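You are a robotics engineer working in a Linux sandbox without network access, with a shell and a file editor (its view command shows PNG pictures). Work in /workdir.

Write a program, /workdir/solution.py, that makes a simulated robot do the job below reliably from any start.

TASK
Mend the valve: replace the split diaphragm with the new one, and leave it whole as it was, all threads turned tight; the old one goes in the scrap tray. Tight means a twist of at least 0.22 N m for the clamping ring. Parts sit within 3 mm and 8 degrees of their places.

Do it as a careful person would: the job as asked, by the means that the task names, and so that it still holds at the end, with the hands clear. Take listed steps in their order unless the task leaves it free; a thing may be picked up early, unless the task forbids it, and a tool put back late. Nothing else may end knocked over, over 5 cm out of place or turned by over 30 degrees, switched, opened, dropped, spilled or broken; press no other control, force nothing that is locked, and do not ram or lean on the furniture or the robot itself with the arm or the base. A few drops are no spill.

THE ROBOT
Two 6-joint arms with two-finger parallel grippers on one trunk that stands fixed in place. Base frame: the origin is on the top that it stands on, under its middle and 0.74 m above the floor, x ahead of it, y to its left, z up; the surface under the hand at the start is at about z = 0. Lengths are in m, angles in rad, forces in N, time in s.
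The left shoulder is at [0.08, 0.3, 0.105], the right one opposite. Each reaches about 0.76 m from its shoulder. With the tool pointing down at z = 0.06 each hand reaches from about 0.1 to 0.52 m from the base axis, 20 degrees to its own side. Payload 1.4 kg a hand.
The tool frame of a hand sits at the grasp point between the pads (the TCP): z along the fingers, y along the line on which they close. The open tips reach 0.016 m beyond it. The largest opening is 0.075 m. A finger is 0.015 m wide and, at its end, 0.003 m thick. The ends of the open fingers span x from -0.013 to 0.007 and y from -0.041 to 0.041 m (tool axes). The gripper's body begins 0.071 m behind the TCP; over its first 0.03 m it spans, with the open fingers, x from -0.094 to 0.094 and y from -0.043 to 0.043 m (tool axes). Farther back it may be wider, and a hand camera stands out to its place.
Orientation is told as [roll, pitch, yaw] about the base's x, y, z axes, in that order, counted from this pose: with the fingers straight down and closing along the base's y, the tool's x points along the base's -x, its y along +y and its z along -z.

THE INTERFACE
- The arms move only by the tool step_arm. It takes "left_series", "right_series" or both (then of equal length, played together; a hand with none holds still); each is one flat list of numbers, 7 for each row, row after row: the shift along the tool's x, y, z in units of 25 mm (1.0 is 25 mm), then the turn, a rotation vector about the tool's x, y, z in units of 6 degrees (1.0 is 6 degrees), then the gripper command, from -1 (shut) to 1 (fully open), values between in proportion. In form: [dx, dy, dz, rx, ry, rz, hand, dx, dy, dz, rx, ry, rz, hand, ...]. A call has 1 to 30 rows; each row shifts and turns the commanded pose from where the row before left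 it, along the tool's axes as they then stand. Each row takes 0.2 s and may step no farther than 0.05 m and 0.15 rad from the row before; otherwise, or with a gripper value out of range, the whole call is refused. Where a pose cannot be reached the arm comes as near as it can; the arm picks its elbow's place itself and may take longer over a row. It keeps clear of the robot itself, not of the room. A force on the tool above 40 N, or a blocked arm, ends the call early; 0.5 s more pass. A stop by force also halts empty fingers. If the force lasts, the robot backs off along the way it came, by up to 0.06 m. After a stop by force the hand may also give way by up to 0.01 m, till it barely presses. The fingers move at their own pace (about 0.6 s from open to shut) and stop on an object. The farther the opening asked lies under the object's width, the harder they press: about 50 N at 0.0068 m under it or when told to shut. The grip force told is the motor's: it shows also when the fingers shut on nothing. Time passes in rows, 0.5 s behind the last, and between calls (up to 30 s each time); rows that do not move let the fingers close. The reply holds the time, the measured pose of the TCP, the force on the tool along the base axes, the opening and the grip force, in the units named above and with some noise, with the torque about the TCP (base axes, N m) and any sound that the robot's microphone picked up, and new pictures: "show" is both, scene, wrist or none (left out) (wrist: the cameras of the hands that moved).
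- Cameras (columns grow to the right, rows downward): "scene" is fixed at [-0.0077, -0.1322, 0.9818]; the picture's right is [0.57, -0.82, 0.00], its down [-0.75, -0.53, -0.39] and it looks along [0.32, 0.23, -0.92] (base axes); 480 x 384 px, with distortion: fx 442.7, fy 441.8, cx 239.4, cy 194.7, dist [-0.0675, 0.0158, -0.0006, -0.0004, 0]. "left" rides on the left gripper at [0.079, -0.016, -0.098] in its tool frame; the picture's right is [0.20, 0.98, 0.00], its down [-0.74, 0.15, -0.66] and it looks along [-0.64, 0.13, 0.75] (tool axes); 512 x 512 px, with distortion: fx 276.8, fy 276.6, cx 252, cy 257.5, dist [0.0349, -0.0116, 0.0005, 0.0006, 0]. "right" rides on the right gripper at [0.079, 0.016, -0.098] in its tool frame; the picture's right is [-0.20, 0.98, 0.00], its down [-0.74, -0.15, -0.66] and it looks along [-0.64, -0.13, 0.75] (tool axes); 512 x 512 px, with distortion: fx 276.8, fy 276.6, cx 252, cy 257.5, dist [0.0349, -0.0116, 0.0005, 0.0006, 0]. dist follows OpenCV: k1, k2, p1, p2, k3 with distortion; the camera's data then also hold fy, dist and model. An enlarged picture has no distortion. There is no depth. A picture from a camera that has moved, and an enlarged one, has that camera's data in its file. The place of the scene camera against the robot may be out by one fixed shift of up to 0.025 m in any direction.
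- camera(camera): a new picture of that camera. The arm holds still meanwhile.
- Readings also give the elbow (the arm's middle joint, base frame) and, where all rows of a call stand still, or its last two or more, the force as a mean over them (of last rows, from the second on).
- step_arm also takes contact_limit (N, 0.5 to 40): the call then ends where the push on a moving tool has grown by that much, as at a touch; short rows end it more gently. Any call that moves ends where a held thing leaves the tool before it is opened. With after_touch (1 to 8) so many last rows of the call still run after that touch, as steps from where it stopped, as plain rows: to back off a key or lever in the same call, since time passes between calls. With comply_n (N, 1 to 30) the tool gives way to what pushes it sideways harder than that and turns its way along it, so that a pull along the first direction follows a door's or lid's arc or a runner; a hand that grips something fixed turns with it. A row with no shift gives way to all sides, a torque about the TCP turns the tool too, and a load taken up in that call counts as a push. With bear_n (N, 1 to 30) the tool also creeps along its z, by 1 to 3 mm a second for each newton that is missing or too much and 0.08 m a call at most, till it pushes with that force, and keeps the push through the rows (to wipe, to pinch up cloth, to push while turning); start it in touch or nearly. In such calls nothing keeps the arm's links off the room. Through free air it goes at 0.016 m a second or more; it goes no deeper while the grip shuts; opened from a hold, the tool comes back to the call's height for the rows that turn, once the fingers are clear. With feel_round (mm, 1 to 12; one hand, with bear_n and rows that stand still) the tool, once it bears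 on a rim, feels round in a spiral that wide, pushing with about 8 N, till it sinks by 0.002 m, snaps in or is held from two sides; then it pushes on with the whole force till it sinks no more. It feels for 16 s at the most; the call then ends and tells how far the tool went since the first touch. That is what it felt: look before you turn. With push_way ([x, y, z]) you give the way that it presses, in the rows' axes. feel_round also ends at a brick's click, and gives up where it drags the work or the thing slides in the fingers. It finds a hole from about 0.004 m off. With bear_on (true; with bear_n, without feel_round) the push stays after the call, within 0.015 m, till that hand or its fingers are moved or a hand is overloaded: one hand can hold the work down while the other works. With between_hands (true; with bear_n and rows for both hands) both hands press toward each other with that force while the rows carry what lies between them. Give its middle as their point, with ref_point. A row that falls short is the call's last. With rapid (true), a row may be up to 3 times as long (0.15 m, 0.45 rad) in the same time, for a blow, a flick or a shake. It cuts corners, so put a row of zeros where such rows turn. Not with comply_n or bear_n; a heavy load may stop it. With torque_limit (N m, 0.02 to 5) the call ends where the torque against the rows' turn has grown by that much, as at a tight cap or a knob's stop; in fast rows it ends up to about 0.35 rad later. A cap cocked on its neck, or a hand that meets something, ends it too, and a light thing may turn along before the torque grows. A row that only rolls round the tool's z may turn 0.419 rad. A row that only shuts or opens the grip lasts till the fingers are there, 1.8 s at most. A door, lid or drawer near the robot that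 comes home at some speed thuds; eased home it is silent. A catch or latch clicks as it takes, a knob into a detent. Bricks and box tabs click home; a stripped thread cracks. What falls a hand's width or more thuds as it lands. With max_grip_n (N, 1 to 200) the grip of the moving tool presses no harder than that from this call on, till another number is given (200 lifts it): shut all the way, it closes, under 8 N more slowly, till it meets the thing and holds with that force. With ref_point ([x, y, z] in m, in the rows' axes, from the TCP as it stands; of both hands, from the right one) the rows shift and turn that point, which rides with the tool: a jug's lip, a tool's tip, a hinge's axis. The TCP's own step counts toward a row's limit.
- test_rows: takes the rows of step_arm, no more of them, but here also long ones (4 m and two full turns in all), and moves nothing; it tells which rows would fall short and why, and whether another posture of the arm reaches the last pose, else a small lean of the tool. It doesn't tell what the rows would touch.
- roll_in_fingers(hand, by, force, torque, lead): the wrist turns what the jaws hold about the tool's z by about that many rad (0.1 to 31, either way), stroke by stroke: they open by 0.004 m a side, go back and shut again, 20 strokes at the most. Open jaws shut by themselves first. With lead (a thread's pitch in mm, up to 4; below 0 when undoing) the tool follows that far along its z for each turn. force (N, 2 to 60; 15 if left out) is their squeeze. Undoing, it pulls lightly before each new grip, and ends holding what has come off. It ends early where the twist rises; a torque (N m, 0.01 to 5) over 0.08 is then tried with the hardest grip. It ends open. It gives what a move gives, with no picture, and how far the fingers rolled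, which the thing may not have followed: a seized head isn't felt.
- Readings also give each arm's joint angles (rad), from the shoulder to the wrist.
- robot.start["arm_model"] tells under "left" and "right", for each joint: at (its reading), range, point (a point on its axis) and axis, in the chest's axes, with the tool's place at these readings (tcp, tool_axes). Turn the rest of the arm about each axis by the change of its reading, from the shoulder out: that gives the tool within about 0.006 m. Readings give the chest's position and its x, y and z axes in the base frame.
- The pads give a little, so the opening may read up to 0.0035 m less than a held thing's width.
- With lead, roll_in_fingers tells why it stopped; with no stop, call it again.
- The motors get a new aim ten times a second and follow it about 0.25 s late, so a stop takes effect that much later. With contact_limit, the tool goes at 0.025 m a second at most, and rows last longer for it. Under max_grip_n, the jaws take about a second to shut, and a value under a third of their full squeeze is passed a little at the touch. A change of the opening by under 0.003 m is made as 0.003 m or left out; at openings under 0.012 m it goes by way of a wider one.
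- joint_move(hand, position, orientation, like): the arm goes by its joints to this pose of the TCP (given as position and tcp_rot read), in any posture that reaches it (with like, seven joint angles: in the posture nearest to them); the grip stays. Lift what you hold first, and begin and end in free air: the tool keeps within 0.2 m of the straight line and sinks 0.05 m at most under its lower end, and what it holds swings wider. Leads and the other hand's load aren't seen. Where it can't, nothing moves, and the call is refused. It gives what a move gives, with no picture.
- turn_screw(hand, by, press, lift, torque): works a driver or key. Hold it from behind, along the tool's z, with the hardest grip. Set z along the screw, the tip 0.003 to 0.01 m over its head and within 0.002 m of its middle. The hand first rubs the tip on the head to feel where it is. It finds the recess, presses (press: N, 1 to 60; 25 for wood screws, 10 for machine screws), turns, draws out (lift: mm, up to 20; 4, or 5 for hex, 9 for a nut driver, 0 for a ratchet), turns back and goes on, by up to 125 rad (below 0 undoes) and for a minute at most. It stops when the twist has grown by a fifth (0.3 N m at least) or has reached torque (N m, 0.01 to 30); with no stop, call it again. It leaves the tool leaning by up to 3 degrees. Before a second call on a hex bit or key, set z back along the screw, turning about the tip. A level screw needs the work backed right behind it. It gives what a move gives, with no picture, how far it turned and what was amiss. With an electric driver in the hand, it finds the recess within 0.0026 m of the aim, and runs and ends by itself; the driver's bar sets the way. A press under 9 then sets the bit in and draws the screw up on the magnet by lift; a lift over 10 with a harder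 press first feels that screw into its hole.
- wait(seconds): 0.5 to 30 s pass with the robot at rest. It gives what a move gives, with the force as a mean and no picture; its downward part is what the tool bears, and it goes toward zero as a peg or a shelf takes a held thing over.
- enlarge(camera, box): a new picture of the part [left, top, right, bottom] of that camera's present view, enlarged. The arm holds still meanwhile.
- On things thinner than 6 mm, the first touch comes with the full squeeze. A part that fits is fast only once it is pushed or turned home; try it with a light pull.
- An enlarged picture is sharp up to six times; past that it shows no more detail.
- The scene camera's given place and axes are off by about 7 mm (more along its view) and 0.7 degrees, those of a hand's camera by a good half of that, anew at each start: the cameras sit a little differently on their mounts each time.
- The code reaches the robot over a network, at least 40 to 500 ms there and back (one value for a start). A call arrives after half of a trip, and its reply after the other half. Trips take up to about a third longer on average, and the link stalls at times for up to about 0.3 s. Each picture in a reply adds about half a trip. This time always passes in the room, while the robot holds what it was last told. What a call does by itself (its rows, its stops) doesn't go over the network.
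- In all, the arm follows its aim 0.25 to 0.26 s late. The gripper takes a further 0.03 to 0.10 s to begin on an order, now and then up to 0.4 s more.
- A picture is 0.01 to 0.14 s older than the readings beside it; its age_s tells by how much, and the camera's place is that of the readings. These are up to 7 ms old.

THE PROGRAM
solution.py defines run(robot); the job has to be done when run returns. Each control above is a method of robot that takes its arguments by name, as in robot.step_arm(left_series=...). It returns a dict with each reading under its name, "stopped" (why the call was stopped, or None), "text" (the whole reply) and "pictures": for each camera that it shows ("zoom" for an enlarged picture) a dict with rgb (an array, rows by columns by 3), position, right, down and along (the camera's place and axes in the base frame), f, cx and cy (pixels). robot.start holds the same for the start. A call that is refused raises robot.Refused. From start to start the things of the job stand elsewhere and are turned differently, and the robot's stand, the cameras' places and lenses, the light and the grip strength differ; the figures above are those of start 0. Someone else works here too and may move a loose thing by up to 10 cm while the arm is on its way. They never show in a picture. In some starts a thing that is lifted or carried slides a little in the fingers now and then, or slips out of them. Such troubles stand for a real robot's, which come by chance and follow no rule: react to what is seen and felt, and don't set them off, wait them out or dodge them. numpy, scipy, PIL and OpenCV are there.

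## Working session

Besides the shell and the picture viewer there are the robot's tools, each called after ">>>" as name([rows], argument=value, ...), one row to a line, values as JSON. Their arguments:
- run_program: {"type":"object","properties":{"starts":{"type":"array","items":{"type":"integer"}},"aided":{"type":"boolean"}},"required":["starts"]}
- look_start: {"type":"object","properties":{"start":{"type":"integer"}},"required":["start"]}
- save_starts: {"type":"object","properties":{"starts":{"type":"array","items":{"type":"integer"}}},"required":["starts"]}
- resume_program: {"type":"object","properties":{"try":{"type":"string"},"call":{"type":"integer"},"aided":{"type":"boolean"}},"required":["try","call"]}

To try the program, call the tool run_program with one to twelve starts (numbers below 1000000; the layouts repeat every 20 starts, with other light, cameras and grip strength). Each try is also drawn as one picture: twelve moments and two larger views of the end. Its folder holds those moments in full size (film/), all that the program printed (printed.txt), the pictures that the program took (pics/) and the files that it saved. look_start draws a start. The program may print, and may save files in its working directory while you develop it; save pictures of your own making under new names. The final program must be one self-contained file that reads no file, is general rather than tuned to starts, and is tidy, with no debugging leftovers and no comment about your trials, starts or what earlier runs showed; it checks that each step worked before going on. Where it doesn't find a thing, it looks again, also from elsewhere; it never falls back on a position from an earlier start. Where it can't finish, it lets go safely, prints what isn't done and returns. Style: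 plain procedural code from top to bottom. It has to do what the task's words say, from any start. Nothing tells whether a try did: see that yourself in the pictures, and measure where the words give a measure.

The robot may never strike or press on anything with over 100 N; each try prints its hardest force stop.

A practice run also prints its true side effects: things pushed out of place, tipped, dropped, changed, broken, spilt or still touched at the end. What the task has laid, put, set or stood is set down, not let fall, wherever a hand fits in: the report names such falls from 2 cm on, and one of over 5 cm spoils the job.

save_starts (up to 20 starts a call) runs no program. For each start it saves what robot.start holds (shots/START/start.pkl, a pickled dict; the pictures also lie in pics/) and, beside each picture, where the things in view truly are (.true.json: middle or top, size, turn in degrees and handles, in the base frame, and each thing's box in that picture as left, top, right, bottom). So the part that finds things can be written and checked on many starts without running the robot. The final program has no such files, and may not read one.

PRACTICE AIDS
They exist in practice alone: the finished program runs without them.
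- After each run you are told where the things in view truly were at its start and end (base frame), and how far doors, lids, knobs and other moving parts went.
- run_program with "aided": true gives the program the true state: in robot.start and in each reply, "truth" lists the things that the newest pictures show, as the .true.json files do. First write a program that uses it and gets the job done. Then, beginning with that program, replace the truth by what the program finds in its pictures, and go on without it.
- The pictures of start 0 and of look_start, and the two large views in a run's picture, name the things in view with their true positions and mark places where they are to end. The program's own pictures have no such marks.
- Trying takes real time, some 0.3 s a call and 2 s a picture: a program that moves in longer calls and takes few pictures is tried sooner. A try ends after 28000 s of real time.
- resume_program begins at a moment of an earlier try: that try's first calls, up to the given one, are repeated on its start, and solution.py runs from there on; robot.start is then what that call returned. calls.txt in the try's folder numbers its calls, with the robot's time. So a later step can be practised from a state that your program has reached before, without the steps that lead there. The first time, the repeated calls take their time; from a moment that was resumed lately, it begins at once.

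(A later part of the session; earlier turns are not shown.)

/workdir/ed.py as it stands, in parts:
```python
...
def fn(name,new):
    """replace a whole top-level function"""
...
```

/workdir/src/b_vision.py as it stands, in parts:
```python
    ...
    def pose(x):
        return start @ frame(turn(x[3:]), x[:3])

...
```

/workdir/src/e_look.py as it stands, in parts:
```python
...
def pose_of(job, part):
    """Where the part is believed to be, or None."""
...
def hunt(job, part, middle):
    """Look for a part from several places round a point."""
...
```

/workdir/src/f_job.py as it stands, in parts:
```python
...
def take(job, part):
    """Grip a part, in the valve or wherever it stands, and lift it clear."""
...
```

```bash
cd /workdir && cat src/c_models.py src/d_maps.py src/e_look.py
```

```text
# ---------------------------------------------------------------- the shapes of the things

def finger_model(width):
    edges, solids = [], []
    for side in (1, -1):
        tip, knee, root = (np.array([x, side * (width / 2 + y), z]) for x, y, z in
                           [(0.006, 0.00298, 0.013), (0.00624, 0.00774, -0.01409), (0.00639, 0.02322, -0.051)])
        edges += [segment(a + 0.06 * (b - a), a + 0.88 * (b - a), [0, -side, 0], DARK) for a, b in [(tip, knee), (knee, root)]]
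        edges.append(segment(tip - [0, side * 0.0023, 0], tip - [0, side * 0.0017, 0], -UP, DARK))
        common = [[1, 0, 0, -0.0065], [0, -side, 0, width / 2], [-1, 0, 0.75, -0.014], [0, 0, 1, -0.0135]]
        solids += [np.array(common + [[0, side, 0.176, -width / 2 - 0.0053], [0, 0, -1, -0.016]]),
                   np.array(common + [[0, side, 0.42, -width / 2 - 0.002], [0, 0, -1, -0.1], [0, 0, 1, 0.013]])]
    return new_model(edges, solids)


def body_model():
    """The valve's body on its base plate, with the ports along x. A label hides a long side's lower edge."""
    edges, solids = [], [drum(0.021, 0.01, 0.039)]
    for side in (1, -1):
        edges += [segment([side * 0.085, -0.051, z], [side * 0.085, 0.051, z], [-side, 0, 0], DARK, [facing * side, 0, 0])
                  for z, facing in [(0.005, 1), (PLATE_TOP, -1)]]
        edges += [segment([a, side * 0.0551, z], [b, side * 0.0551, z], [0, -side, 0], DARK, [0, facing * side, 0])
                  for a, b, z, facing in [(-0.081, -0.058, 0.005, 1), (0.058, 0.081, 0.005, 1), (-0.081, 0.081, PLATE_TOP, -1)]]
        edges.append(flanks(0.01032, [side * 0.052, 0, 0.0258], [side * 0.063, 0, 0.0258], BRASS))
        edges += [placed_edges(arc(0.00126, 0.0409, DARK), shift(side * 0.03855, y)) for y in (0.01704, -0.01704)]
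        solids += placed_solids([drum(0.0103, 0, 0.068)], frame(turn([0, side * np.pi / 2, 0]), (0, 0, 0.0258)))
        solids += placed_solids([block([-0.0045, -0.022, 0], [0.0045, 0.022, 0.039])], shift(side * 0.0385))
    return new_model(edges, solids)


def cap_model():
    return new_model([arc(0.0126, 0.014, RED, FAR), flanks(0.0126, 0.002 * UP, 0.013 * UP, RED), arc(0.0126, 0.0014, RED, NEAR)],
                     [drum(0.0126, 0, 0.014)])


def coil_model():
    """The coil with its label toward -y and its lug toward +y."""
    label = -np.pi / 2 + np.array([-1.063, 1.063])
    edges = [arc(0.01708, 0.0378, LIGHT), arc(0.00845, 0.0369, DARK), arc(0.019, 0.0038, DARK, NEAR),
             flanks(0.019, 0.005 * UP, 0.033 * UP, DARK),
             arc(0.019, 0.0109, LIGHT, NEAR, label, UP), arc(0.019, 0.0292, LIGHT, NEAR, label, -UP),
             segment([-0.007, 0.0257, 0.0285], [0.007, 0.0257, 0.0285], [0, -1, 0], DARK, [0, -1, 0])]
    for side, angle in zip((1, -1), label):
        out = np.array([np.cos(angle), np.sin(angle), 0])
        edges += [segment(0.019 * out + 0.012 * UP, 0.019 * out + 0.028 * UP, side * np.cross(UP, out), LIGHT, out),
                  segment([side * 0.0085, 0.02, 0.0285], [side * 0.0085, 0.025, 0.0285], [-side, 0, 0], DARK, [-side, 0, 0])]
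    return new_model(edges, [drum(0.019, 0.003, 0.036), block([-0.008, 0, 0.008], [0.008, 0.025, 0.028])])


def ring_model():
    return new_model([arc(0.02366, 0.02, BRASS, FAR), arc(0.02366, 0.02, ANY, NEAR), arc(0.0246, -0.0004, BRASS, NEAR),
                      flanks(0.0246, 0.003 * UP, 0.017 * UP, BRASS), arc(0.0085, 0.0192, ANY, NEAR)],
                     [drum(0.024, 0, 0.019)])


def tube_model():
    return new_model([arc(0.0195, 0.003, ANY), arc(0.0195, -0.0003, ANY, NEAR), arc(0.008, 0.0035, ANY, NEAR),
                      flanks(0.008, 0.005 * UP, 0.016 * UP, ANY), arc(0.008, 0.047, ANY, NEAR),
                      arc(0.005, 0.0566, ANY), arc(0.0038, 0.058, ANY, NEAR)],
                     [drum(0.0195, 0, 0.003), drum(0.008, 0, 0.046), drum(0.005, 0, 0.0566)])


def diaphragm_model(colour):
    return new_model([arc(0.0165, 0.00265, colour, FAR), arc(0.0165, 0.00025, colour, NEAR), arc(0.009, 0.0045, ANY),
                      flanks(0.0055, 0.008 * UP, 0.025 * UP, ANY), arc(0.0055, 0.0263, ANY), arc(0.004, 0.028, ANY, NEAR)],
                     [drum(0.0165, 0, 0.0026), drum(0.0055, 0, 0.0263)])


def new_part(name, model, seat, height, radius, width, grip):
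    """The seat is the height of its bottom in the valve; the pads grip it that far above its bottom."""
    return SimpleNamespace(name=name, model=model, seat=seat, height=height, radius=radius, width=width, grip=grip,
                           pose=None, held=None, yaw=0.0)


PLATE_TOP, BODY_TOP, TRAY_FLOOR, SCRAP_TOP = 0.0145, 0.048, 0.005, 0.028
TRAY_SIZE, SCRAP_SIZE = np.array([0.24, 0.21]), np.array([0.13, 0.11])
BODY = body_model()


# ---------------------------------------------------------------- maps of the top

CELL = 0.0025
CELLS = np.stack(np.meshgrid(np.arange(0, 0.66, CELL), np.arange(-0.42, 0.7, CELL), [0.0], indexing="ij"), -1)[:, :, 0]


def top_view(view, height):
    """For each cell at that height: whether the view shows it, its brightness, warmth and redness."""
    points, eye = CELLS + height * UP, view.pose[:3, 3]
    uv = project(view, points)
    seen = in_picture(view, uv) & (norm(points - eye, axis=2) < 2.2 * (eye[2] - height))
    seen[seen] = ~hidden(points[seen], eye, view.screens)
    r, g, b = cv2.split(sample(cv2.GaussianBlur(view.image, (0, 0), 1), uv))
    total = r + g + b + 0.05
    return seen, total / 3, (r - b) / total, (r - g) / total


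def find_rectangle(evidence, size):
    """The pose of the rectangle that a map of +1 (yes), -1 (no) and 0 (not seen) bears out best, or None."""
    ticks = np.arange(-int(0.75 * size[0] / CELL), int(0.75 * size[0] / CELL) + 1) * CELL
    x, y = np.meshgrid(ticks, ticks, indexing="ij")
    best, least = None, 0.45
    for yaw in np.arange(0, np.pi, 0.05):
        c, s = np.cos(yaw), np.sin(yaw)
        inside = (np.abs(c * x + s * y) < size[0] / 2) & (np.abs(c * y - s * x) < size[1] / 2)
        scores = cv2.filter2D(np.float32(evidence), -1, np.float32(inside / inside.sum()), borderType=cv2.BORDER_CONSTANT)
        if scores.max() > least:
            best, least = shift(*CELLS.reshape(-1, 3)[scores.argmax()]) @ spin(yaw), scores.max()
    return best


def depth_inside(T, size, points):
    """How far points lie inside a rectangle at T."""
    return (size / 2 - np.abs(apply(inv(T), points)[..., :2])).min(-1)


def spot_valve(view, spread):
    """The valve's pose, where the view shows a red cap over a dark base plate, or None."""
    seen, _, _, redness = top_view(view, 0.108)
    count, labels = cv2.connectedComponents(np.uint8(seen & (redness > 0.12)))
    blobs = [CELLS[labels == k] for k in range(1, count)]
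    found = [locate(view, BODY, [shift(*blob.mean(0)) @ spin(yaw) for yaw in np.arange(0, np.pi, 0.07)], 0.021, spread, 0.0035)
             for blob in blobs if 0.00025 < len(blob) * CELL ** 2 < 0.0015]
    T, share = max(found, key=lambda pair: pair[1], default=(None, 0))
    return T if share > 0.6 else None


# ---------------------------------------------------------------- looking

LEANS = (0.1, 0.2, 0.0, 0.3, 0.4, -0.1)
LOOK_HEIGHT = 0.15
SEEN = 0.4
STANDING = [0.004, 0.004, 0.003, 0.01, 0.01, 0.1]     # how far off a standing part may be, along and about its axes
HANGING = [0.003, 0.003, 0.004, 0.04, 0.04, 0.05]     # and one that is held
SURVEY = [(0.17, 0.7), (0.17, 0.05), (0.2, -0.6), (0.36, -1.0), (0.3, 0.4), (0.3, -0.3), (0.22, -1.15),
          (0.38, -0.7), (0.38, -1.25), (0.24, 1.1)]   # distance and bearing of places to look from


def new_job(robot):
    arm, picture = new_arm(robot, "left"), robot.start["pictures"]["left"]
    job = SimpleNamespace(
        arm=arm, lens=picture, white=white_of(picture["rgb"]), mount=inv(tool_pose(arm)) @ camera_pose(picture),
        bias=np.zeros(6), valve=None, tray=None, scrap=None, held=None,
        warmth=np.zeros(CELLS.shape[:2]), redness=np.zeros(CELLS.shape[:2]),
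        cap=new_part("cap", cap_model(), 0.097, 0.014, 0.0126, 0.0251, 0.010),
        coil=new_part("coil", coil_model(), 0.059, 0.038, 0.026, 0.0374, 0.019),
        ring=new_part("ring", ring_model(), 0.039, 0.020, 0.0246, 0.0490, 0.012),
        tube=new_part("core tube", tube_model(), 0.048, 0.058, 0.0195, 0.0148, 0.037),
        old=new_part("split diaphragm", diaphragm_model(ANY), 0.042, 0.028, 0.0165, 0.0099, 0.019),
        new=new_part("new diaphragm", diaphragm_model(BLUE), 0.042, 0.028, 0.0165, 0.0099, 0.019))
    job.stack = [job.old, job.tube, job.ring, job.coil, job.cap]
    job.parts = job.stack + [job.new]
    return job


def in_valve(job, part):
    return any(part is other for other in job.stack)


def seat_of(job, part):
    return job.valve @ shift(z=part.seat) @ spin(part.yaw)


def pose_of(job, part):
    """Where the part is believed to be, or None."""
    if part is job.held:
        return tool_pose(job.arm) @ part.held
    if in_valve(job, part):
        return None if job.valve is None else seat_of(job, part) @ shift(z=0.0 if part.pose is None else part.pose)
    return part.pose


def screens(job, but):
    """The solids that may block the camera's sight."""
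    solids = placed_solids(finger_model(job.arm.width).solids, tool_pose(job.arm), 0.001)
    if job.valve is not None and but is not BODY:
        solids += placed_solids(BODY.solids, job.valve)
    for part in job.parts:
        T = pose_of(job, part)
        if T is not None and part.model is not but:
            solids += placed_solids(part.model.solids, T, 0.003 if part is job.held else 0.0)
    return solids


def look(job, model=None, T=None, margin=0.008):
    """A view through the hand's camera: the whole of it, or enlarged round a model at T."""
    arm = job.arm
    if T is None:
        reply = arm.robot.camera(camera=arm.hand)
    else:
        whole = new_view(job.lens, tool_pose(arm) @ job.mount, job.white)
        size = len(whole.image)
        uv = np.clip(project(whole, apply(T, model.edges[:, :3])), 0, size)
        half = np.clip(np.ptp(uv, axis=0).max() / 2 + margin * pixels_per_metre(whole, T), 50, size / 2)
        middle = np.clip((uv.min(0) + uv.max(0)) / 2, half, size - half)
        reply = arm.robot.enlarge(camera=arm.hand, box=[int(x) for x in (*(middle - half), *(middle + half))])
    picture = reply["pictures"][arm.hand if T is None else "zoom"]
    return new_view(picture, tool_pose(arm) @ job.mount, job.white, screens(job, model))


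def hover(arm, point, roll=0.0):
    """A pose within reach that has the pads at the point, or as near to it as may be."""
    distance, bearing, height = polar(arm, point)
    for back in np.arange(0, 0.3, 0.02) * np.sign(distance - 0.25):
        for lean in LEANS:
            T = hand_pose(from_polar(arm, distance - back, bearing, height), bearing, lean, roll)
            if within_reach(arm, T):
                return T
    raise Mishap("there is no place to look from")


def calibrate_camera(job):
    """Find where the camera sits on the hand, by the outline of the fingers."""
    arm, fingers, spread = job.arm, finger_model(job.arm.width), [0.004] * 3 + [0.002] * 3
    for distance, bearing in SURVEY[:5]:
        move(arm, hover(arm, from_polar(arm, distance, bearing, LOOK_HEIGHT)))
        tool = tool_pose(arm)
        view = look(job, fingers, tool)
        view.screens = []
        T, share = locate(view, new_model([fingers.edges], []), [shift(z=z) @ tool for z in np.arange(-3, 4) * 0.003], 0.009, spread)
        if share > 0.85:
            job.mount = inv(T) @ view.pose
            return
    raise Trouble("the hand's camera does not show the fingers clearly")


def measure_valve(job, radius=0.004):
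    """Measure where the hand stands against the valve, and take the arm's bias from that."""
    arm = job.arm
    view = look(job, BODY, job.valve, 0.01 + radius)
    T, share, _ = fit(view, BODY, job.valve, [0.01] * 3 + [0.05] * 3, radius)
    if share < 0.75:
        guesses = [job.valve @ shift(z=z) @ spin(yaw) for z in (-0.01, 0, 0.01) for yaw in np.arange(-3, 4) * 0.04]
        T, share = locate(view, BODY, guesses, 0.025, [0.01] * 3 + [0.05] * 3, 0.003)
    camera = inv(T) @ view.pose
    q = inverse(arm, job.valve @ camera @ inv(job.mount), arm.q + arm.bias)
    if share < 0.65 or q is None:
        raise Mishap("the valve is not seen where it was")
    arm.bias = q - arm.q
    return arm.q.copy(), camera


def calibrate_arm(job, sightings):
    """Find the joints' bias, the camera's tilt and the valve's pose that explain the sightings best."""
    arm = job.arm

    def unpack(x):
        return x[:6], shift(*x[6:8]) @ spin(x[8]), turn_about(PAD, [*x[9:], 0]) @ job.mount

    def misfit(x):
        bias, valve, mount = unpack(x)
        errors = [difference(forward(arm, q + bias)[0], valve @ camera @ inv(mount)) / ([0.0005] * 3 + [0.003] * 3)
                  for q, camera in sightings]
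        return np.r_[np.concatenate(errors), bias / ([0.015] * 3 + [0.05] * 3), x[9:] / 0.005]

    start = np.r_[job.bias, job.valve[:2, 3], yaw_of(job.valve), 0, 0]
    job.bias, job.valve, mount = unpack(least_squares(misfit, start, x_scale=0.01, loss="soft_l1", f_scale=2).x)
    arm.bias = job.bias
    return mount


def find_valve(job):
    """Find the valve, and calibrate the arm by looking at it from several sides."""
    arm = job.arm
    scene = arm.robot.camera(camera="scene")["pictures"]["scene"]
    T = spot_valve(new_view(scene, camera_pose(scene), white_of(scene["rgb"])), [0.005, 0.005, 0.015, 0.01, 0.01, 0.05])
    places = [from_polar(arm, *place, LOOK_HEIGHT) for place in SURVEY]
    for _ in SURVEY:
        move(arm, hover(arm, places.pop(0) if T is None else apply(T, LOOK_HEIGHT * UP)))
        view, expected = look(job), T is not None
        T = spot_valve(view, [0.01, 0.01, 0.02, 0.08, 0.08, 0.05])
        if expected and T is not None:
            break
    else:
        raise Trouble("the valve was not found")
    band = np.abs(depth_inside(T, np.array([0.23, 0.17]), CELLS)) < 0.015
    job.white = job.white * white_of(200 * sample(view.image, project(view, apply(T, apply(inv(T), CELLS[band]) * [1, 1, 0]))[None])) / 200
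    job.valve = shift(*T[:2, 3]) @ spin(yaw_of(T))
    sightings = [(arm.q.copy(), inv(T) @ view.pose)]
    calibrate_arm(job, sightings)
    sightings = []
    for nearer, aside, roll, height in [(0, 0, 0, 0.15), (0, 0, 1, 0.14), (0, 0, -1, 0.14), (0.06, 0.06, 0, 0.17),
                                        (0.06, -0.06, 0, 0.17), (-0.03, 0, 0, 0.135)]:
        distance, bearing, _ = polar(arm, job.valve[:3, 3])
        move(arm, hover(arm, from_polar(arm, distance - nearer, bearing + aside / distance, height), roll))
        try:
            sightings.append(measure_valve(job))
            mount = calibrate_arm(job, sightings)
        except Mishap as mishap:
            print("calibrating:", mishap)
    if len(sightings) < 3:
        raise Trouble("the valve could not be measured")
    job.mount = mount


def map_top(job, view):
    """Note where the view shows the beige tray and the red scrap tray."""
    seen, brightness, warmth, redness = top_view(view, TRAY_FLOOR)
    job.warmth[seen] = np.where((brightness > 0.4) & (warmth < 0.14), np.clip((warmth - 0.03) / 0.02, -1, 1), -1)[seen]
    above, _, _, red_above = top_view(view, SCRAP_TOP)
    job.redness[seen & above] = np.where(np.minimum(redness, red_above) > 0.11, 1, -1)[seen & above]


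def survey(job):
    """Look over the top until the tray and the scrap tray are found."""
    arm = job.arm
    for count, place in enumerate(SURVEY):
        travel(job, hover(arm, from_polar(arm, *place, LOOK_HEIGHT)))
        view = look(job)
        map_top(job, view)
        if count >= 3:
            job.tray, job.scrap = find_rectangle(job.warmth, TRAY_SIZE), find_rectangle(job.redness, SCRAP_SIZE)
            if job.tray is not None and job.scrap is not None:
                return
    raise Trouble("the tray or the scrap tray was not found")


def floor_at(job, point):
    for T, size, height in [(job.valve, np.array([0.17, 0.11]), PLATE_TOP), (job.tray, TRAY_SIZE, TRAY_FLOOR),
                            (job.scrap, SCRAP_SIZE, TRAY_FLOOR)]:
        if depth_inside(T, size, point) > 0:
            return height
    return 0.0


def turned(job, part, T, count=36):
    """The pose in the turns in which the part may stand: only the coil looks different from each side."""
    return [T @ spin(yaw) for yaw in np.arange(count) * 2 * np.pi / count] if part is job.coil else [T]


def measure_part(job, part, radius=0.012):
    """Measure a part that stands about where it is believed to be."""
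    guess = pose_of(job, part)
    view = look(job, part.model, guess, radius + 0.01)
    T, share = locate(view, part.model, turned(job, part, guess), radius, STANDING)
    if share < SEEN:
        raise Mishap("it is not seen where it was")
    return T


def hunt(job, part, middle):
    """Look for a part from several places round a point."""
    arm, middle = job.arm, job.tray[:3, 3] if middle is None else middle
    distance, bearing, _ = polar(arm, middle)
    part.pose = None
    for nearer, aside in [(0.03, 0), (0.09, 0.08), (0.09, -0.08), (-0.05, 0.08), (-0.05, -0.08), (0.13, 0)]:
        travel(job, hover(arm, from_polar(arm, max(0.1, distance - nearer), bearing + aside / distance, LOOK_HEIGHT)))
        points = middle + level_grid(0.15, 0.02)
        guesses = [T for point in points for T in turned(job, part, shift(*point[:2], floor_at(job, point)), 4)]
        T, share = locate(look(job, part.model), part.model, guesses, 0.01, STANDING, 0.002)
        if share > 0.7:
            part.pose = T
            return
    raise Trouble(f"the {part.name} was not found")


def measure_held(job):
    """Measure how the held part lies in the fingers."""
    arm, part = job.arm, job.held
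    guess = pose_of(job, part)
    view = look(job, part.model, guess, 0.018)
    T, share = locate(view, part.model, [shift(z=z) @ guess for z in (0.003, 0, -0.003, -0.006)], 0.003, HANGING)
    if share < SEEN:
        raise Mishap("it is not seen in the fingers")
    part.held = inv(tool_pose(arm)) @ T
    arm.tip = part.held[:3, 3]
```

```bash
cd /workdir && cat src/f_job.py tail.py build.sh ed.py lib.py lg.sh sheet.py draw.py
```

```text
# ---------------------------------------------------------------- carrying

def stack_top(job, but=None):
    return max([BODY_TOP] + [part.seat + part.height for part in job.stack if part is not but])


def clear_height(job, start, end):
    """How high the tool's tip has to be on the way between two points."""
    arm = job.arm
    way = np.array([from_polar(arm, *place) for place in np.linspace(polar(arm, start), polar(arm, end), 20)])
    things = [(job.valve, stack_top(job))] + [(part.pose, part.pose[2, 3] + part.height) for part in job.parts
                                              if part.pose is not None and part is not job.held and not in_valve(job, part)]
    tops = [top for T, top in things if norm(way[:, :2] - T[:2, 3], axis=1).min() < 0.13]
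    return max([SCRAP_TOP] + tops) + (0.025 if job.held is None else 0.015)


def raised(arm, T, height):
    return shift(z=max(0, height - apply(T, arm.tip)[2])) @ T


def travel(job, T):
    """Go up as far as needed and across to T, or to the place over it where the way is clear."""
    arm = job.arm
    now = tool_pose(arm)
    height = clear_height(job, apply(now, arm.tip), apply(T, arm.tip))
    if apply(now, arm.tip)[2] < height - 0.004:
        move(arm, raised(arm, now, height), speed=0.08)
    if norm(T[:2, 3] - job.valve[:2, 3]) > 0.03 or norm(now[:2, 3] - job.valve[:2, 3]) > 0.03:
        arm.bias = job.bias
    move(arm, raised(arm, T, height), speed=0.2)


def grip_pose(job, part, T, offset, lean):
    """The tool's pose for a part at T. The coil is taken with its lug pointing away from the camera."""
    yaw = yaw_of(T) + np.pi / 2 if part is job.coil else bearing_of(job.arm, T)
    return hand_pose(apply(T, part.grip * UP), yaw + offset, lean)


def choose_grip(job, part, T):
    """A turn and a lean of the hand with which it reaches the part both at T and in the valve."""
    seat = seat_of(job, part)
    places = [T, shift(z=max(0, 0.085 - T[2, 3])) @ T, seat, shift(z=stack_top(job, part) + 0.02 - part.seat) @ seat]
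    for offset in (0, -0.1, 0.1, -0.2, 0.2, -0.3, 0.3):
        for lean in LEANS:
            if within_reach(job.arm, *[grip_pose(job, part, place, offset, lean) for place in places]):
                return offset, lean
    raise Mishap("it is out of reach")


def take(job, part):
    """Grip a part, in the valve or wherever it stands, and lift it clear."""
    arm, fitted = job.arm, in_valve(job, part)
    T, over = pose_of(job, part), shift(z=part.height - part.grip + 0.018)
    arm.opening = FULL_OPEN
    if not fitted:
        travel(job, hover(arm, apply(T, (part.height + 0.06) * UP)))
        T = part.pose = measure_part(job, part)
    offset, lean = choose_grip(job, part, T)
    arm.opening = part.width + 0.018
    travel(job, over @ grip_pose(job, part, T, offset, lean))
    if fitted:
        measure_valve(job)
    move(arm, over @ grip_pose(job, part, T, offset, lean), speed=0.06)
    T = measure_part(job, part, 0.004 if fitted else 0.012)
    grip = grip_pose(job, part, T, offset, lean)
    settle(arm, over @ grip, 0.001)
    if descend(arm, grip, step=0.012) > 0.004:
        raise Mishap("the fingers met something on the way down")
    settle(arm, grip, 0.0008)
    set_fingers(arm, 0)
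    if abs(arm.width - part.width) > 0.003:
        raise Mishap("the fingers did not close on it")
    part.held, part.pose = inv(tool_pose(arm)) @ T, None
    part.held[1, 3] -= apply(part.held, part.grip * UP)[1]
    job.held, arm.tip = part, part.held[:3, 3]
    job.stack = [other for other in job.stack if other is not part]
    up = raised(arm, tool_pose(arm), clear_height(job, T[:3, 3], T[:3, 3]))
    for more in (0, 0.01) if part is job.cap else (0,):
        move(arm, shift(z=more) @ up, speed=0.04, free=False)
        if tool_pose(arm)[2, 3] > up[2, 3] - 0.007:
            return measure_held(job)
    raise Mishap("it does not come free")


def carrying_to(job, T, yaw=None):
    """The tool's pose that brings the held part to T; with a yaw, turned so that the hand has that yaw."""
    tool = T @ inv(job.held.held)
    return tool if yaw is None else turn_about(T[:3, 3], (yaw - yaw_of(tool)) * UP) @ tool


def let_go(job):
    """Open the fingers round the held part and draw them up; returns where the part was left."""
    arm, part = job.arm, job.held
    relax(arm)
    T = pose_of(job, part)
    set_fingers(arm, part.width + 0.016)
    job.held, arm.tip = None, PAD
    move(arm, shift(z=part.height - part.grip + 0.02) @ tool_pose(arm), speed=0.06)
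    return shift(*T[:3, 3]) @ spin(yaw_of(T))


def free_spot(job):
    """The place in the tray that is nearest to the valve and well clear of everything else."""
    arm = job.arm
    depth = depth_inside(job.tray, TRAY_SIZE, CELLS)
    taken = cv2.morphologyEx(np.uint8((job.warmth < -0.9) & (depth > 0.015)), cv2.MORPH_OPEN, np.ones((3, 3)))
    room = cv2.distanceTransform(1 - taken, cv2.DIST_L2, 5) * CELL + 0.025
    for part in job.parts:
        if part.pose is not None and not in_valve(job, part):
            room = np.minimum(room, norm(CELLS[..., :2] - part.pose[:2, 3], axis=2))
    distance = norm(CELLS[..., :2] - arm.points[0, :2], axis=2)
    away = norm(CELLS - job.valve[:3, 3], axis=2)
    worth = np.minimum(room, 0.085) + np.minimum(depth, 0.045) + 0.5 * np.minimum(away, 0.15) - 0.03 * away
    worth[(depth < 0.03) | (distance < 0.17) | (distance > 0.39)] = -1
    best = np.unravel_index(worth.argmax(), worth.shape)
    if worth[best] < 0 or room[best] < 0.055:
        raise Trouble("there is no room in the tray")
    return CELLS[best] + TRAY_FLOOR * UP


def park(job, part):
    """Stand the held part in the tray."""
    arm, spot = job.arm, free_spot(job)
    for _ in range(3):
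        travel(job, raised(arm, carrying_to(job, shift(*spot), polar(arm, spot)[1]), 0.08))
        map_top(job, look(job))
        planned, spot = spot, free_spot(job)
        if norm(spot - planned) < 0.03:
            break
    measure_held(job)
    T = carrying_to(job, shift(*spot), polar(arm, spot)[1])
    travel(job, T)
    move(arm, shift(z=0.012) @ T, speed=0.08)
    if descend(arm, T, beyond=0.014, step=0.005) > 0.007:
        raise Mishap("something is in the way")
    part.pose = let_go(job)
    part.pose = measure_part(job, part)


def discard(job, part):
    """Set the held part down in the scrap tray, as far in as the arm reaches."""
    arm = job.arm
    travel(job, hover(arm, job.scrap[:3, 3] + 0.12 * UP))
    map_top(job, look(job))
    job.scrap = find_rectangle(job.redness, SCRAP_SIZE)
    if job.scrap is None:
        raise Mishap("the scrap tray is not where it was")
    points = CELLS[depth_inside(job.scrap, SCRAP_SIZE, CELLS) > 0.036]
    distance, bearing, _ = min((polar(arm, point) for point in points), key=lambda place: abs(place[0] - 0.4))
    spot = from_polar(arm, distance, bearing, TRAY_FLOOR)
    for lean, roll in [(0.1, 0), (0.2, 0), (0.3, 0), (0.4, 0), (0.5, 0), (0.5, 1.5), (0.6, 1.5), (0.7, 1.5), (0.8, 1.5)]:
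        T = hand_pose(spot, bearing, lean, roll)
        T = shift(*(spot - apply(T, arm.tip))) @ T
        if within_reach(arm, T, raised(arm, T, clear_height(job, apply(tool_pose(arm), arm.tip), spot))):
            break
    else:
        raise Trouble("the scrap tray is out of reach")
    travel(job, T)
    move(arm, shift(z=0.02) @ T, speed=0.08)
    if descend(arm, T, beyond=0.016, step=0.007) > 0.018:
        raise Mishap("something is in the way")
    part.pose = let_go(job)


def put_on(job, part):
    """Lower the held part onto its seat in the valve."""
    arm, entry = job.arm, stack_top(job) - part.seat
    yaw = None if part is job.coil else bearing_of(arm, job.valve)
    proud = 0.007 if part is job.ring or part is job.cap else 0.0
    for x, y in [(0, 0), (0, 0), (1, 0), (-1, 0), (0, 1), (0, -1)]:
        travel(job, carrying_to(job, seat_of(job, part), yaw))
        measure_held(job)
        measure_valve(job)
        T = carrying_to(job, shift(0.001 * x, 0.001 * y) @ seat_of(job, part), yaw)
        move(arm, shift(z=entry + 0.004) @ T, speed=0.04)
        settle(arm, shift(z=entry + 0.004) @ T, 0.0004)
        if descend(arm, T, beyond=0.007) < proud + 0.0025:
            break
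    else:
        raise Mishap("it does not go onto its seat")
    if part is job.cap:
        for force in (10, 16, 22, 28, 33):
            bear(arm, force)
            if "click" in str(arm.reply.get("heard")):
                break
    T = let_go(job)
    job.stack.append(part)
    part.pose = max(0.0, T[2, 3] - part.seat)
    measure_valve(job)
    off = inv(seat_of(job, part)) @ measure_part(job, part, 0.004)
    part.pose = off[2, 3]


# ---------------------------------------------------------------- the ring's thread

STROKE = 2.8


def round_ring(job, roll, lift=0.0):
    """The upright tool pose whose own axis is the ring's."""
    point = apply(job.valve, (job.ring.seat + 0.02 + lift) * UP)
    return frame(turn([0, 0, bearing_of(job.arm, job.valve) + roll]) @ DOWN, point)


def grip_ring(job, roll, force):
    arm = job.arm
    move(arm, round_ring(job, roll))
    settle(arm, round_ring(job, roll), 0.0008)
    set_fingers(arm, 0, force)
    if abs(arm.width - job.ring.width) > 0.003:
        raise Mishap("the fingers did not close on the ring")


def approach_ring(job):
    arm = job.arm
    arm.opening = job.ring.width + 0.014
    travel(job, hover(arm, apply(job.valve, 0.13 * UP)))
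    measure_valve(job)
    move(arm, hover(arm, apply(job.valve, 0.085 * UP)), speed=0.06)
    measure_valve(job)
    if descend(arm, round_ring(job, 0), step=0.012) > 0.004:
        raise Mishap("the fingers met something on the way down")


def leave_ring(job):
    arm = job.arm
    move(arm, round_ring(job, 0))
    move(arm, hover(arm, apply(job.valve, 0.085 * UP)), speed=0.06)


def unscrew_ring(job):
    """Turn the ring back, until a light pull lifts it."""
    arm = job.arm
    approach_ring(job)
    for _ in range(14):
        grip_ring(job, -STROKE / 2, 200)
        move(arm, shift(z=0.002) @ tool_pose(arm) @ spin(-STROKE), free=False)
        twist_of(arm)
        turned = tool_pose(arm)
        move(arm, shift(z=0.0075) @ turned, speed=0.03, free=False)
        free = tool_pose(arm)[2, 3] - turned[2, 3] > 0.003
        if free:
            descend(arm, turned, beyond=0.008, step=0.005)
        relax(arm)
        set_fingers(arm, job.ring.width + 0.014)
        if free:
            job.ring.pose = 0.0045
            return leave_ring(job)
    raise Mishap("the ring does not come off its thread")


def twist_of(arm):
    """The twist with which the hand turns what it holds clockwise, seen from above."""
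    return arm.reply[arm.hand + "_wrist_torque"][2]


def tighten_ring(job):
    """Run the ring down in a light grip, which slips at the end, and then turn it tight in a hard one."""
    arm = job.arm
    approach_ring(job)
    for _ in range(14):
        grip_ring(job, STROKE / 2, 15)
        move(arm, shift(z=-0.004) @ tool_pose(arm) @ spin(STROKE), free=False)
        seated = twist_of(arm) > 0.16
        relax(arm)
        set_fingers(arm, job.ring.width + 0.014)
        if seated:
            break
    else:
        raise Mishap("the ring does not take to its thread")
    grip_ring(job, STROKE / 2, 200)
    for _ in range(25):
        bear(arm, twist=TIGHT + 0.05)
        if twist_of(arm) > TIGHT:
            break
    relax(arm)
    set_fingers(arm, job.ring.width + 0.014)
    job.ring.pose = 0.0
    leave_ring(job)


TIGHT = 0.45


def transfer(job, part, deliver):
    if job.held is not part:
        if pose_of(job, part) is None:
            hunt(job, part, job.tray[:3, 3])
        take(job, part)
    deliver(job, part)


def make_room(job):
    """Draw the right hand back, out of the left one's way."""
    other = new_arm(job.arm.robot, "right")
    move(other, hand_pose([0.25, -0.46, 0.125], -0.7, 0.1), speed=0.2)


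def note_coil(job):
    arm = job.arm
    travel(job, hover(arm, apply(job.valve, 0.135 * UP)))
    measure_valve(job)
    job.coil.yaw = yaw_of(inv(job.valve) @ measure_part(job, job.coil, 0.003))


def steps(job):
    return [("make room", make_room), ("calibrate", calibrate_camera), ("find the valve", find_valve), ("coil", note_coil), ("survey", survey),
            ("find the new diaphragm", hunt, job.new, None),
            ("cap off", transfer, job.cap, park), ("coil off", transfer, job.coil, park), ("unscrew", unscrew_ring),
            ("ring off", transfer, job.ring, park), ("tube off", transfer, job.tube, park), ("old", transfer, job.old, discard),
            ("new", transfer, job.new, put_on), ("tube on", transfer, job.tube, put_on), ("ring on", transfer, job.ring, put_on),
            ("tighten", tighten_ring), ("coil on", transfer, job.coil, put_on), ("cap on", transfer, job.cap, put_on)]

# ======== development tail
import sys,pickle,os,traceback,time
sys.path.insert(0,'/workdir')
np.set_printoptions(precision=4,suppress=True,linewidth=200,legacy='1.25')
exec(open('/workdir/draw.py').read())
DEV=SimpleNamespace(n=0,k=0,log=None,depth=0,job=None,stage='',truth={})
def say(*a):
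    print(*a,file=DEV.log,flush=True)
class Proxy:
    def __init__(s,robot): s._r=robot;s.start=robot.start;s.Refused=robot.Refused
    def __getattr__(s,name):
        f=getattr(s._r,name)
        def g(**kw):
            DEV.n+=1;r=f(**kw)
            odd={k:v for k,v in r.items() if not k.startswith(('left_','right_','chest','left joints','right joints')) and k not in('text','clock','pictures','truth','taken') and v is not None and 'times;' not in k}
            if odd: say(f'    [{DEV.n} {name}]',str(odd)[:300])
            for t in r.get('truth') or []: DEV.truth[t['name']]=t
            return r
        return g
def mm(x): return np.round(np.asarray(x)*1000,1)
def caller(k=2):
    f=sys._getframe(k);n=[]
    while f and len(n)<2 and f.f_code.co_name!='run':
        if not f.f_code.co_name.startswith(('<','w_')): n.append(f.f_code.co_name)
        f=f.f_back
    return '<'.join(n)
def state(arm):
    r=arm.reply;h=arm.hand
    return f"n={DEV.n} t={r['clock']:.0f} tip={mm(apply(tool_pose(arm),arm.tip))} F={r.get(h+'_mean force',r[h+'_wrist_force'])} Tz={r[h+'_wrist_torque'][2]} w={mm(arm.width)} pull={np.round((arm.aim-arm.q)*1000).astype(int)}"
def wrap_fit(f):
    def w_fit(view,model,start,*a,**k):
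        DEV.depth+=1
        try: res=f(view,model,start,*a,**k);T,share=res[:2]
        finally: DEV.depth-=1
        if DEV.depth==0:
            DEV.k+=1;g=start if not isinstance(start,list) else start[0];c=caller()
            say(f'  fit {DEV.k} n={DEV.n} {c} share={share:.2f} at={mm(T[:3,3])} tilt={tilt_of(T):.3f} off={mm(difference(g,T))}')
            cv2.imwrite(f'f{DEV.k:03d}.jpg',draw(view,model,T,f'{DEV.k} {DEV.stage} {c.split("<")[0][:13]} {share:.2f}'))
            if KEEP: pickle.dump(dict(png=cv2.imencode('.png',view.lens['rgb'])[1],lens={a:b for a,b in view.lens.items() if a!='rgb'},white=DEV.job.white,pose=view.pose,screens=view.screens,T=T,guess=g,stage=DEV.stage,by=c,share=share,truth=dict(DEV.truth),valve=DEV.job.valve,mount=DEV.job.mount),open(f'f{DEV.k:03d}.pkl','wb'))
        return res
    return w_fit
fit=wrap_fit(fit);locate=wrap_fit(locate)
_move=move
def move(arm,T,*a,**k):
    _move(arm,T,*a,**k)
    say(f'    move {caller()} err={mm(apply(tool_pose(arm),arm.tip)-apply(T,arm.tip))}',state(arm))
def wrap_state(f):
    def w_state(arm,*a,**k):
        r=f(arm,*a,**k);say(f'   {f.__name__} {caller()}',[x for x in a if np.isscalar(x)],'' if r is None else mm(r),state(arm));return r
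    return w_state
for _n in ('set_fingers','bear','relax','descend'): globals()[_n]=wrap_state(globals()[_n])
_twist=twist_of
def twist_of(arm):
    t=_twist(arm);say(f'   twist {t:.3f} roll={arm.q[5]:.3f}',state(arm));return t
def checkpoint(job,name):
    rb=job.arm.robot;job.arm.robot=None;pickle.dump((DEV.n,DEV.k,job),open(name,'wb'));job.arm.robot=rb
def run(robot):
    DEV.log=open('log.txt','w');rb=Proxy(robot)
    if RESUME: DEV.n,DEV.k,job=pickle.load(open(RESUME,'rb'));job.arm.robot=rb
    else: job=new_job(rb)
    DEV.job=job;t0=time.time()
    for i,(name,step,*args) in enumerate(steps(job)):
        if i<FIRST or i>LAST: continue
        DEV.stage=name;checkpoint(job,f'c{i}.pkl');say(f'== {i} {name} call {DEV.n} real {time.time()-t0:.0f}')
        try: step(job,*args)
        except Exception as e:
            say(traceback.format_exc());print('FAILED',i,name,repr(e));break
    checkpoint(job,'end.pkl');say('end call',DEV.n);print('calls',DEV.n,'real',round(time.time()-t0))
#!/bin/bash
# build.sh final | build.sh FIRST LAST [RESUME_RUN]
cd /workdir
if [ "$1" = final ]; then cat src/*.py > solution.py; else
R=None; if [ -n "$3" ]; then R="'/workdir/runs/$3/c$1.pkl'"; grep "^== $1 " runs/$3/log.txt; fi
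(cat src/*.py tail.py; echo "FIRST,LAST,RESUME,KEEP=$1,$2,$R,${KEEP:-1}") > solution.py; fi
python -m py_compile solution.py
import glob
def sub(old,new,count=1):
    hits=[f for f in glob.glob('/workdir/src/*.py')+['/workdir/tail.py'] if old in open(f).read()]
    assert len(hits)==1,(hits,old[:80])
    s=open(hits[0]).read();assert count==0 or s.count(old)==count,(s.count(old),old[:80])
    open(hits[0],'w').write(s.replace(old,new))
def fn(name,new):
    """replace a whole top-level function"""
    import re
    for f in glob.glob('/workdir/src/*.py'):
        s=open(f).read();m=re.search(r'^def '+name+r'\(.*?\n(?=\n\n\S|\n*\Z)',s,re.S|re.M)
        if m:
            t=s[:m.start()]+new.strip('\n')+'\n'+s[m.end():] if new else s[:m.start()]+s[m.end()+2:]
            open(f,'w').write(t);return
    raise KeyError(name)
import glob,pickle,sys,os,time,json
for _f in sorted(glob.glob('/workdir/src/*.py')): exec(compile(open(_f).read(),_f,'exec'))
np.set_printoptions(precision=4,suppress=True,linewidth=200,legacy='1.25')
from mont import mont
exec(open('/workdir/draw.py').read())
def load_fit(run,k):
    d=sorted(glob.glob(f'/workdir/runs/{run}*'))[-1];e=pickle.load(open(f'{d}/f{k:03d}.pkl','rb'))
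    e['view']=new_view({**e['lens'],'rgb':cv2.imdecode(e['png'],1)},e['pose'],e['white'],e['screens']);return SimpleNamespace(**e)
#!/bin/bash
# lg.sh RUN FROM [TO] [grep -v pattern]
d=$(ls -d /workdir/runs/$1* | tail -1)
awk -v a=$2 -v b=${3:-$2} '/^== /{s=$2} s>=a&&s<=b' $d/log.txt | grep -v "^ *~\|\^\^\|${4:-zzzz}" | sed 's/  */ /g; s/\[ /[/g; s/<transfer//; s/ t=[0-9]*//' | cut -c1-${W:-150}
import sys,glob,cv2
from mont import mont
# sheet.py RUN ids [cols scale]
d=sorted(glob.glob(f'runs/{sys.argv[1]}*'))[-1];ids=[]
for a in sys.argv[2].split(','):
    a=a.split('-');ids+=range(int(a[0]),int(a[-1])+1)
import os
mont([f for f in (f'{d}/f{i:03d}.jpg' for i in ids) if os.path.exists(f)],'v/a.png',int((sys.argv+[4])[3]),float(sys.argv[4]) if len(sys.argv)>4 else .6)
def draw(view,model=None,T=None,text='',im=None):
    if im is None: im=np.ascontiguousarray((255*np.clip(view.image*0.66,0,1)**0.8)[...,::-1].astype(np.uint8))
    if model is not None:
        P,uv,n,c,shown=outline(view,model,T)
        if len(P):
            d,w=nearest_edges(view,uv,n,c,3);tol=max(1.2,.0003*pixels_per_metre(view,T))
            for a,b,e in zip(uv,d,w): cv2.circle(im,tuple(np.int32(a*16)),20,(0,255,0) if e>0 and abs(b)<tol else (0,0,255),-1,cv2.LINE_AA,4)
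    cv2.putText(im,text,(4,18),0,0.65,(0,0,0),4);cv2.putText(im,text,(4,18),0,0.65,(0,255,255),2)
    return im
def adjust(views,make,p,free,reaches=(8,6,4,3,3),psig=.002,sig=(.003,)*3+(.02,.02,.05)):
    """views: list of [view,T]; refine model parameters"""
    from scipy.spatial import cKDTree
    p=dict(p)
    for reach in reaches:
        Js=[];ds=[];ws=[];m=make(p);ms=[make({**p,k:p[k]+1e-7}) for k in free]
        for i,(v,T) in enumerate(views):
            P,uv,n,c,_=outline(v,m,T);d,w=nearest_edges(v,uv,n,c,reach)
            J=np.zeros((len(P),len(free)+6*len(views)))
            for a,m2 in enumerate(ms):
                P2,uv2,*_=outline(v,m2,T);j=cKDTree(P2).query(P)[1];J[:,a]=np.clip(((uv2[j]-uv)*n).sum(1)/1e-7,-3e4,3e4)
            own=apply(inv(T),P)
            for a,e in enumerate(np.eye(6)*1e-5): J[:,len(free)+6*i+a]=((project(v,apply(T@frame(turn(e[3:]),e[:3]),own))-uv)*n).sum(1)/1e-5
            Js.append(J);ds.append(d);ws.append(w)
        J,d,w0=np.vstack(Js),np.concatenate(ds),np.concatenate(ws)
        W0=np.diag(1/np.r_[[psig]*len(free),np.tile(sig,len(views))]**2);dx=np.zeros(J.shape[1])
        for c in np.geomspace(reach,max(.8,reach/4),6):
            w=w0/(1+((d-J@dx)/c)**2)**2;H=J.T@(J*w[:,None])+W0;dx=np.linalg.solve(H,J.T@(w*d))
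        for a,k in enumerate(free): p[k]+=dx[a]
        for i,v in enumerate(views): x=dx[len(free)+6*i:][:6];v[1]=v[1]@frame(turn(x[3:]),x[:3])
    sd=np.sqrt(np.diag(inv(H)));print('inl',((np.abs(d-J@dx)<1.5)&(w0>0)).mean().round(2),{k:(round(float(p[k])*1000,2),round(float(sd[a])*1000,2)) for a,k in enumerate(free)})
    return p
```

```bash
cd /workdir && ls runs | tail -3 && cat > /tmp/e.py <<'EOF'
from ed import *
fn('transfer','''
def transfer(job, part, deliver):
    if job.held is not part:
        if pose_of(job, part) is None:
            hunt(job, part, job.tray[:3, 3])
        try:
            take(job, part)
        except Mishap as m:
            print(m)
            hunt(job, part, part.pose[:3, 3])
            take(job, part)
    deliver(job, part)
''')
EOF
PYTHONPATH=. python /tmp/e.py && ./build.sh 14 99 023_start0
```

```text
021_start0
022_start0
023_start0
== 14 ring on call 308 real 88
```

>>> resume_program(try="023_start0", call=308, aided=true)

```text
start 0: the program ran to its end; ended at 1042 s after 201 calls; force stops 0; side effects: none; picture: runs/024_start0/film.png
truly, at the start (base frame, m): returned valve body middle [0.198, 0.054, 0.024], turned -145.0 degrees; new diaphragm middle [0.281, 0.202, 0.019], turned 41.0 degrees; solenoid coil middle [0.2, 0.051, 0.077], turned -145.0 degrees; clamping ring middle [0.198, 0.054, 0.049], turned -145.0 degrees; coil cap middle [0.198, 0.054, 0.104], turned -145.0 degrees; scrap tray top [0.306, -0.139, 0.004], turned -61.0 degrees; valve repair tray middle [0.298, 0.293, 0.006], turned -94.0 degrees; scrap tray middle [0.306, -0.139, 0.014], turned -61.0 degrees; solenoid valve leaflet middle [0.603, 0.131, 0.133], turned -94.0 degrees
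truly, at the end (base frame, m): returned valve body middle [0.198, 0.054, 0.024], turned -145.0 degrees; solenoid coil middle [0.2, 0.052, 0.077], turned -145.0 degrees; clamping ring middle [0.198, 0.054, 0.049], turned -109.0 degrees; coil cap middle [0.198, 0.055, 0.104], turned -145.0 degrees; split diaphragm middle [0.282, -0.124, 0.018], turned -147.0 degrees; scrap tray top [0.306, -0.139, 0.004], turned -61.0 degrees; scrap tray middle [0.306, -0.139, 0.014], turned -61.0 degrees; valve repair tray middle [0.298, 0.293, 0.006], turned -94.0 degrees; solenoid valve leaflet middle [0.603, 0.131, 0.133], turned -94.0 degrees
it is not seen where it was
calls 509 real 201
```

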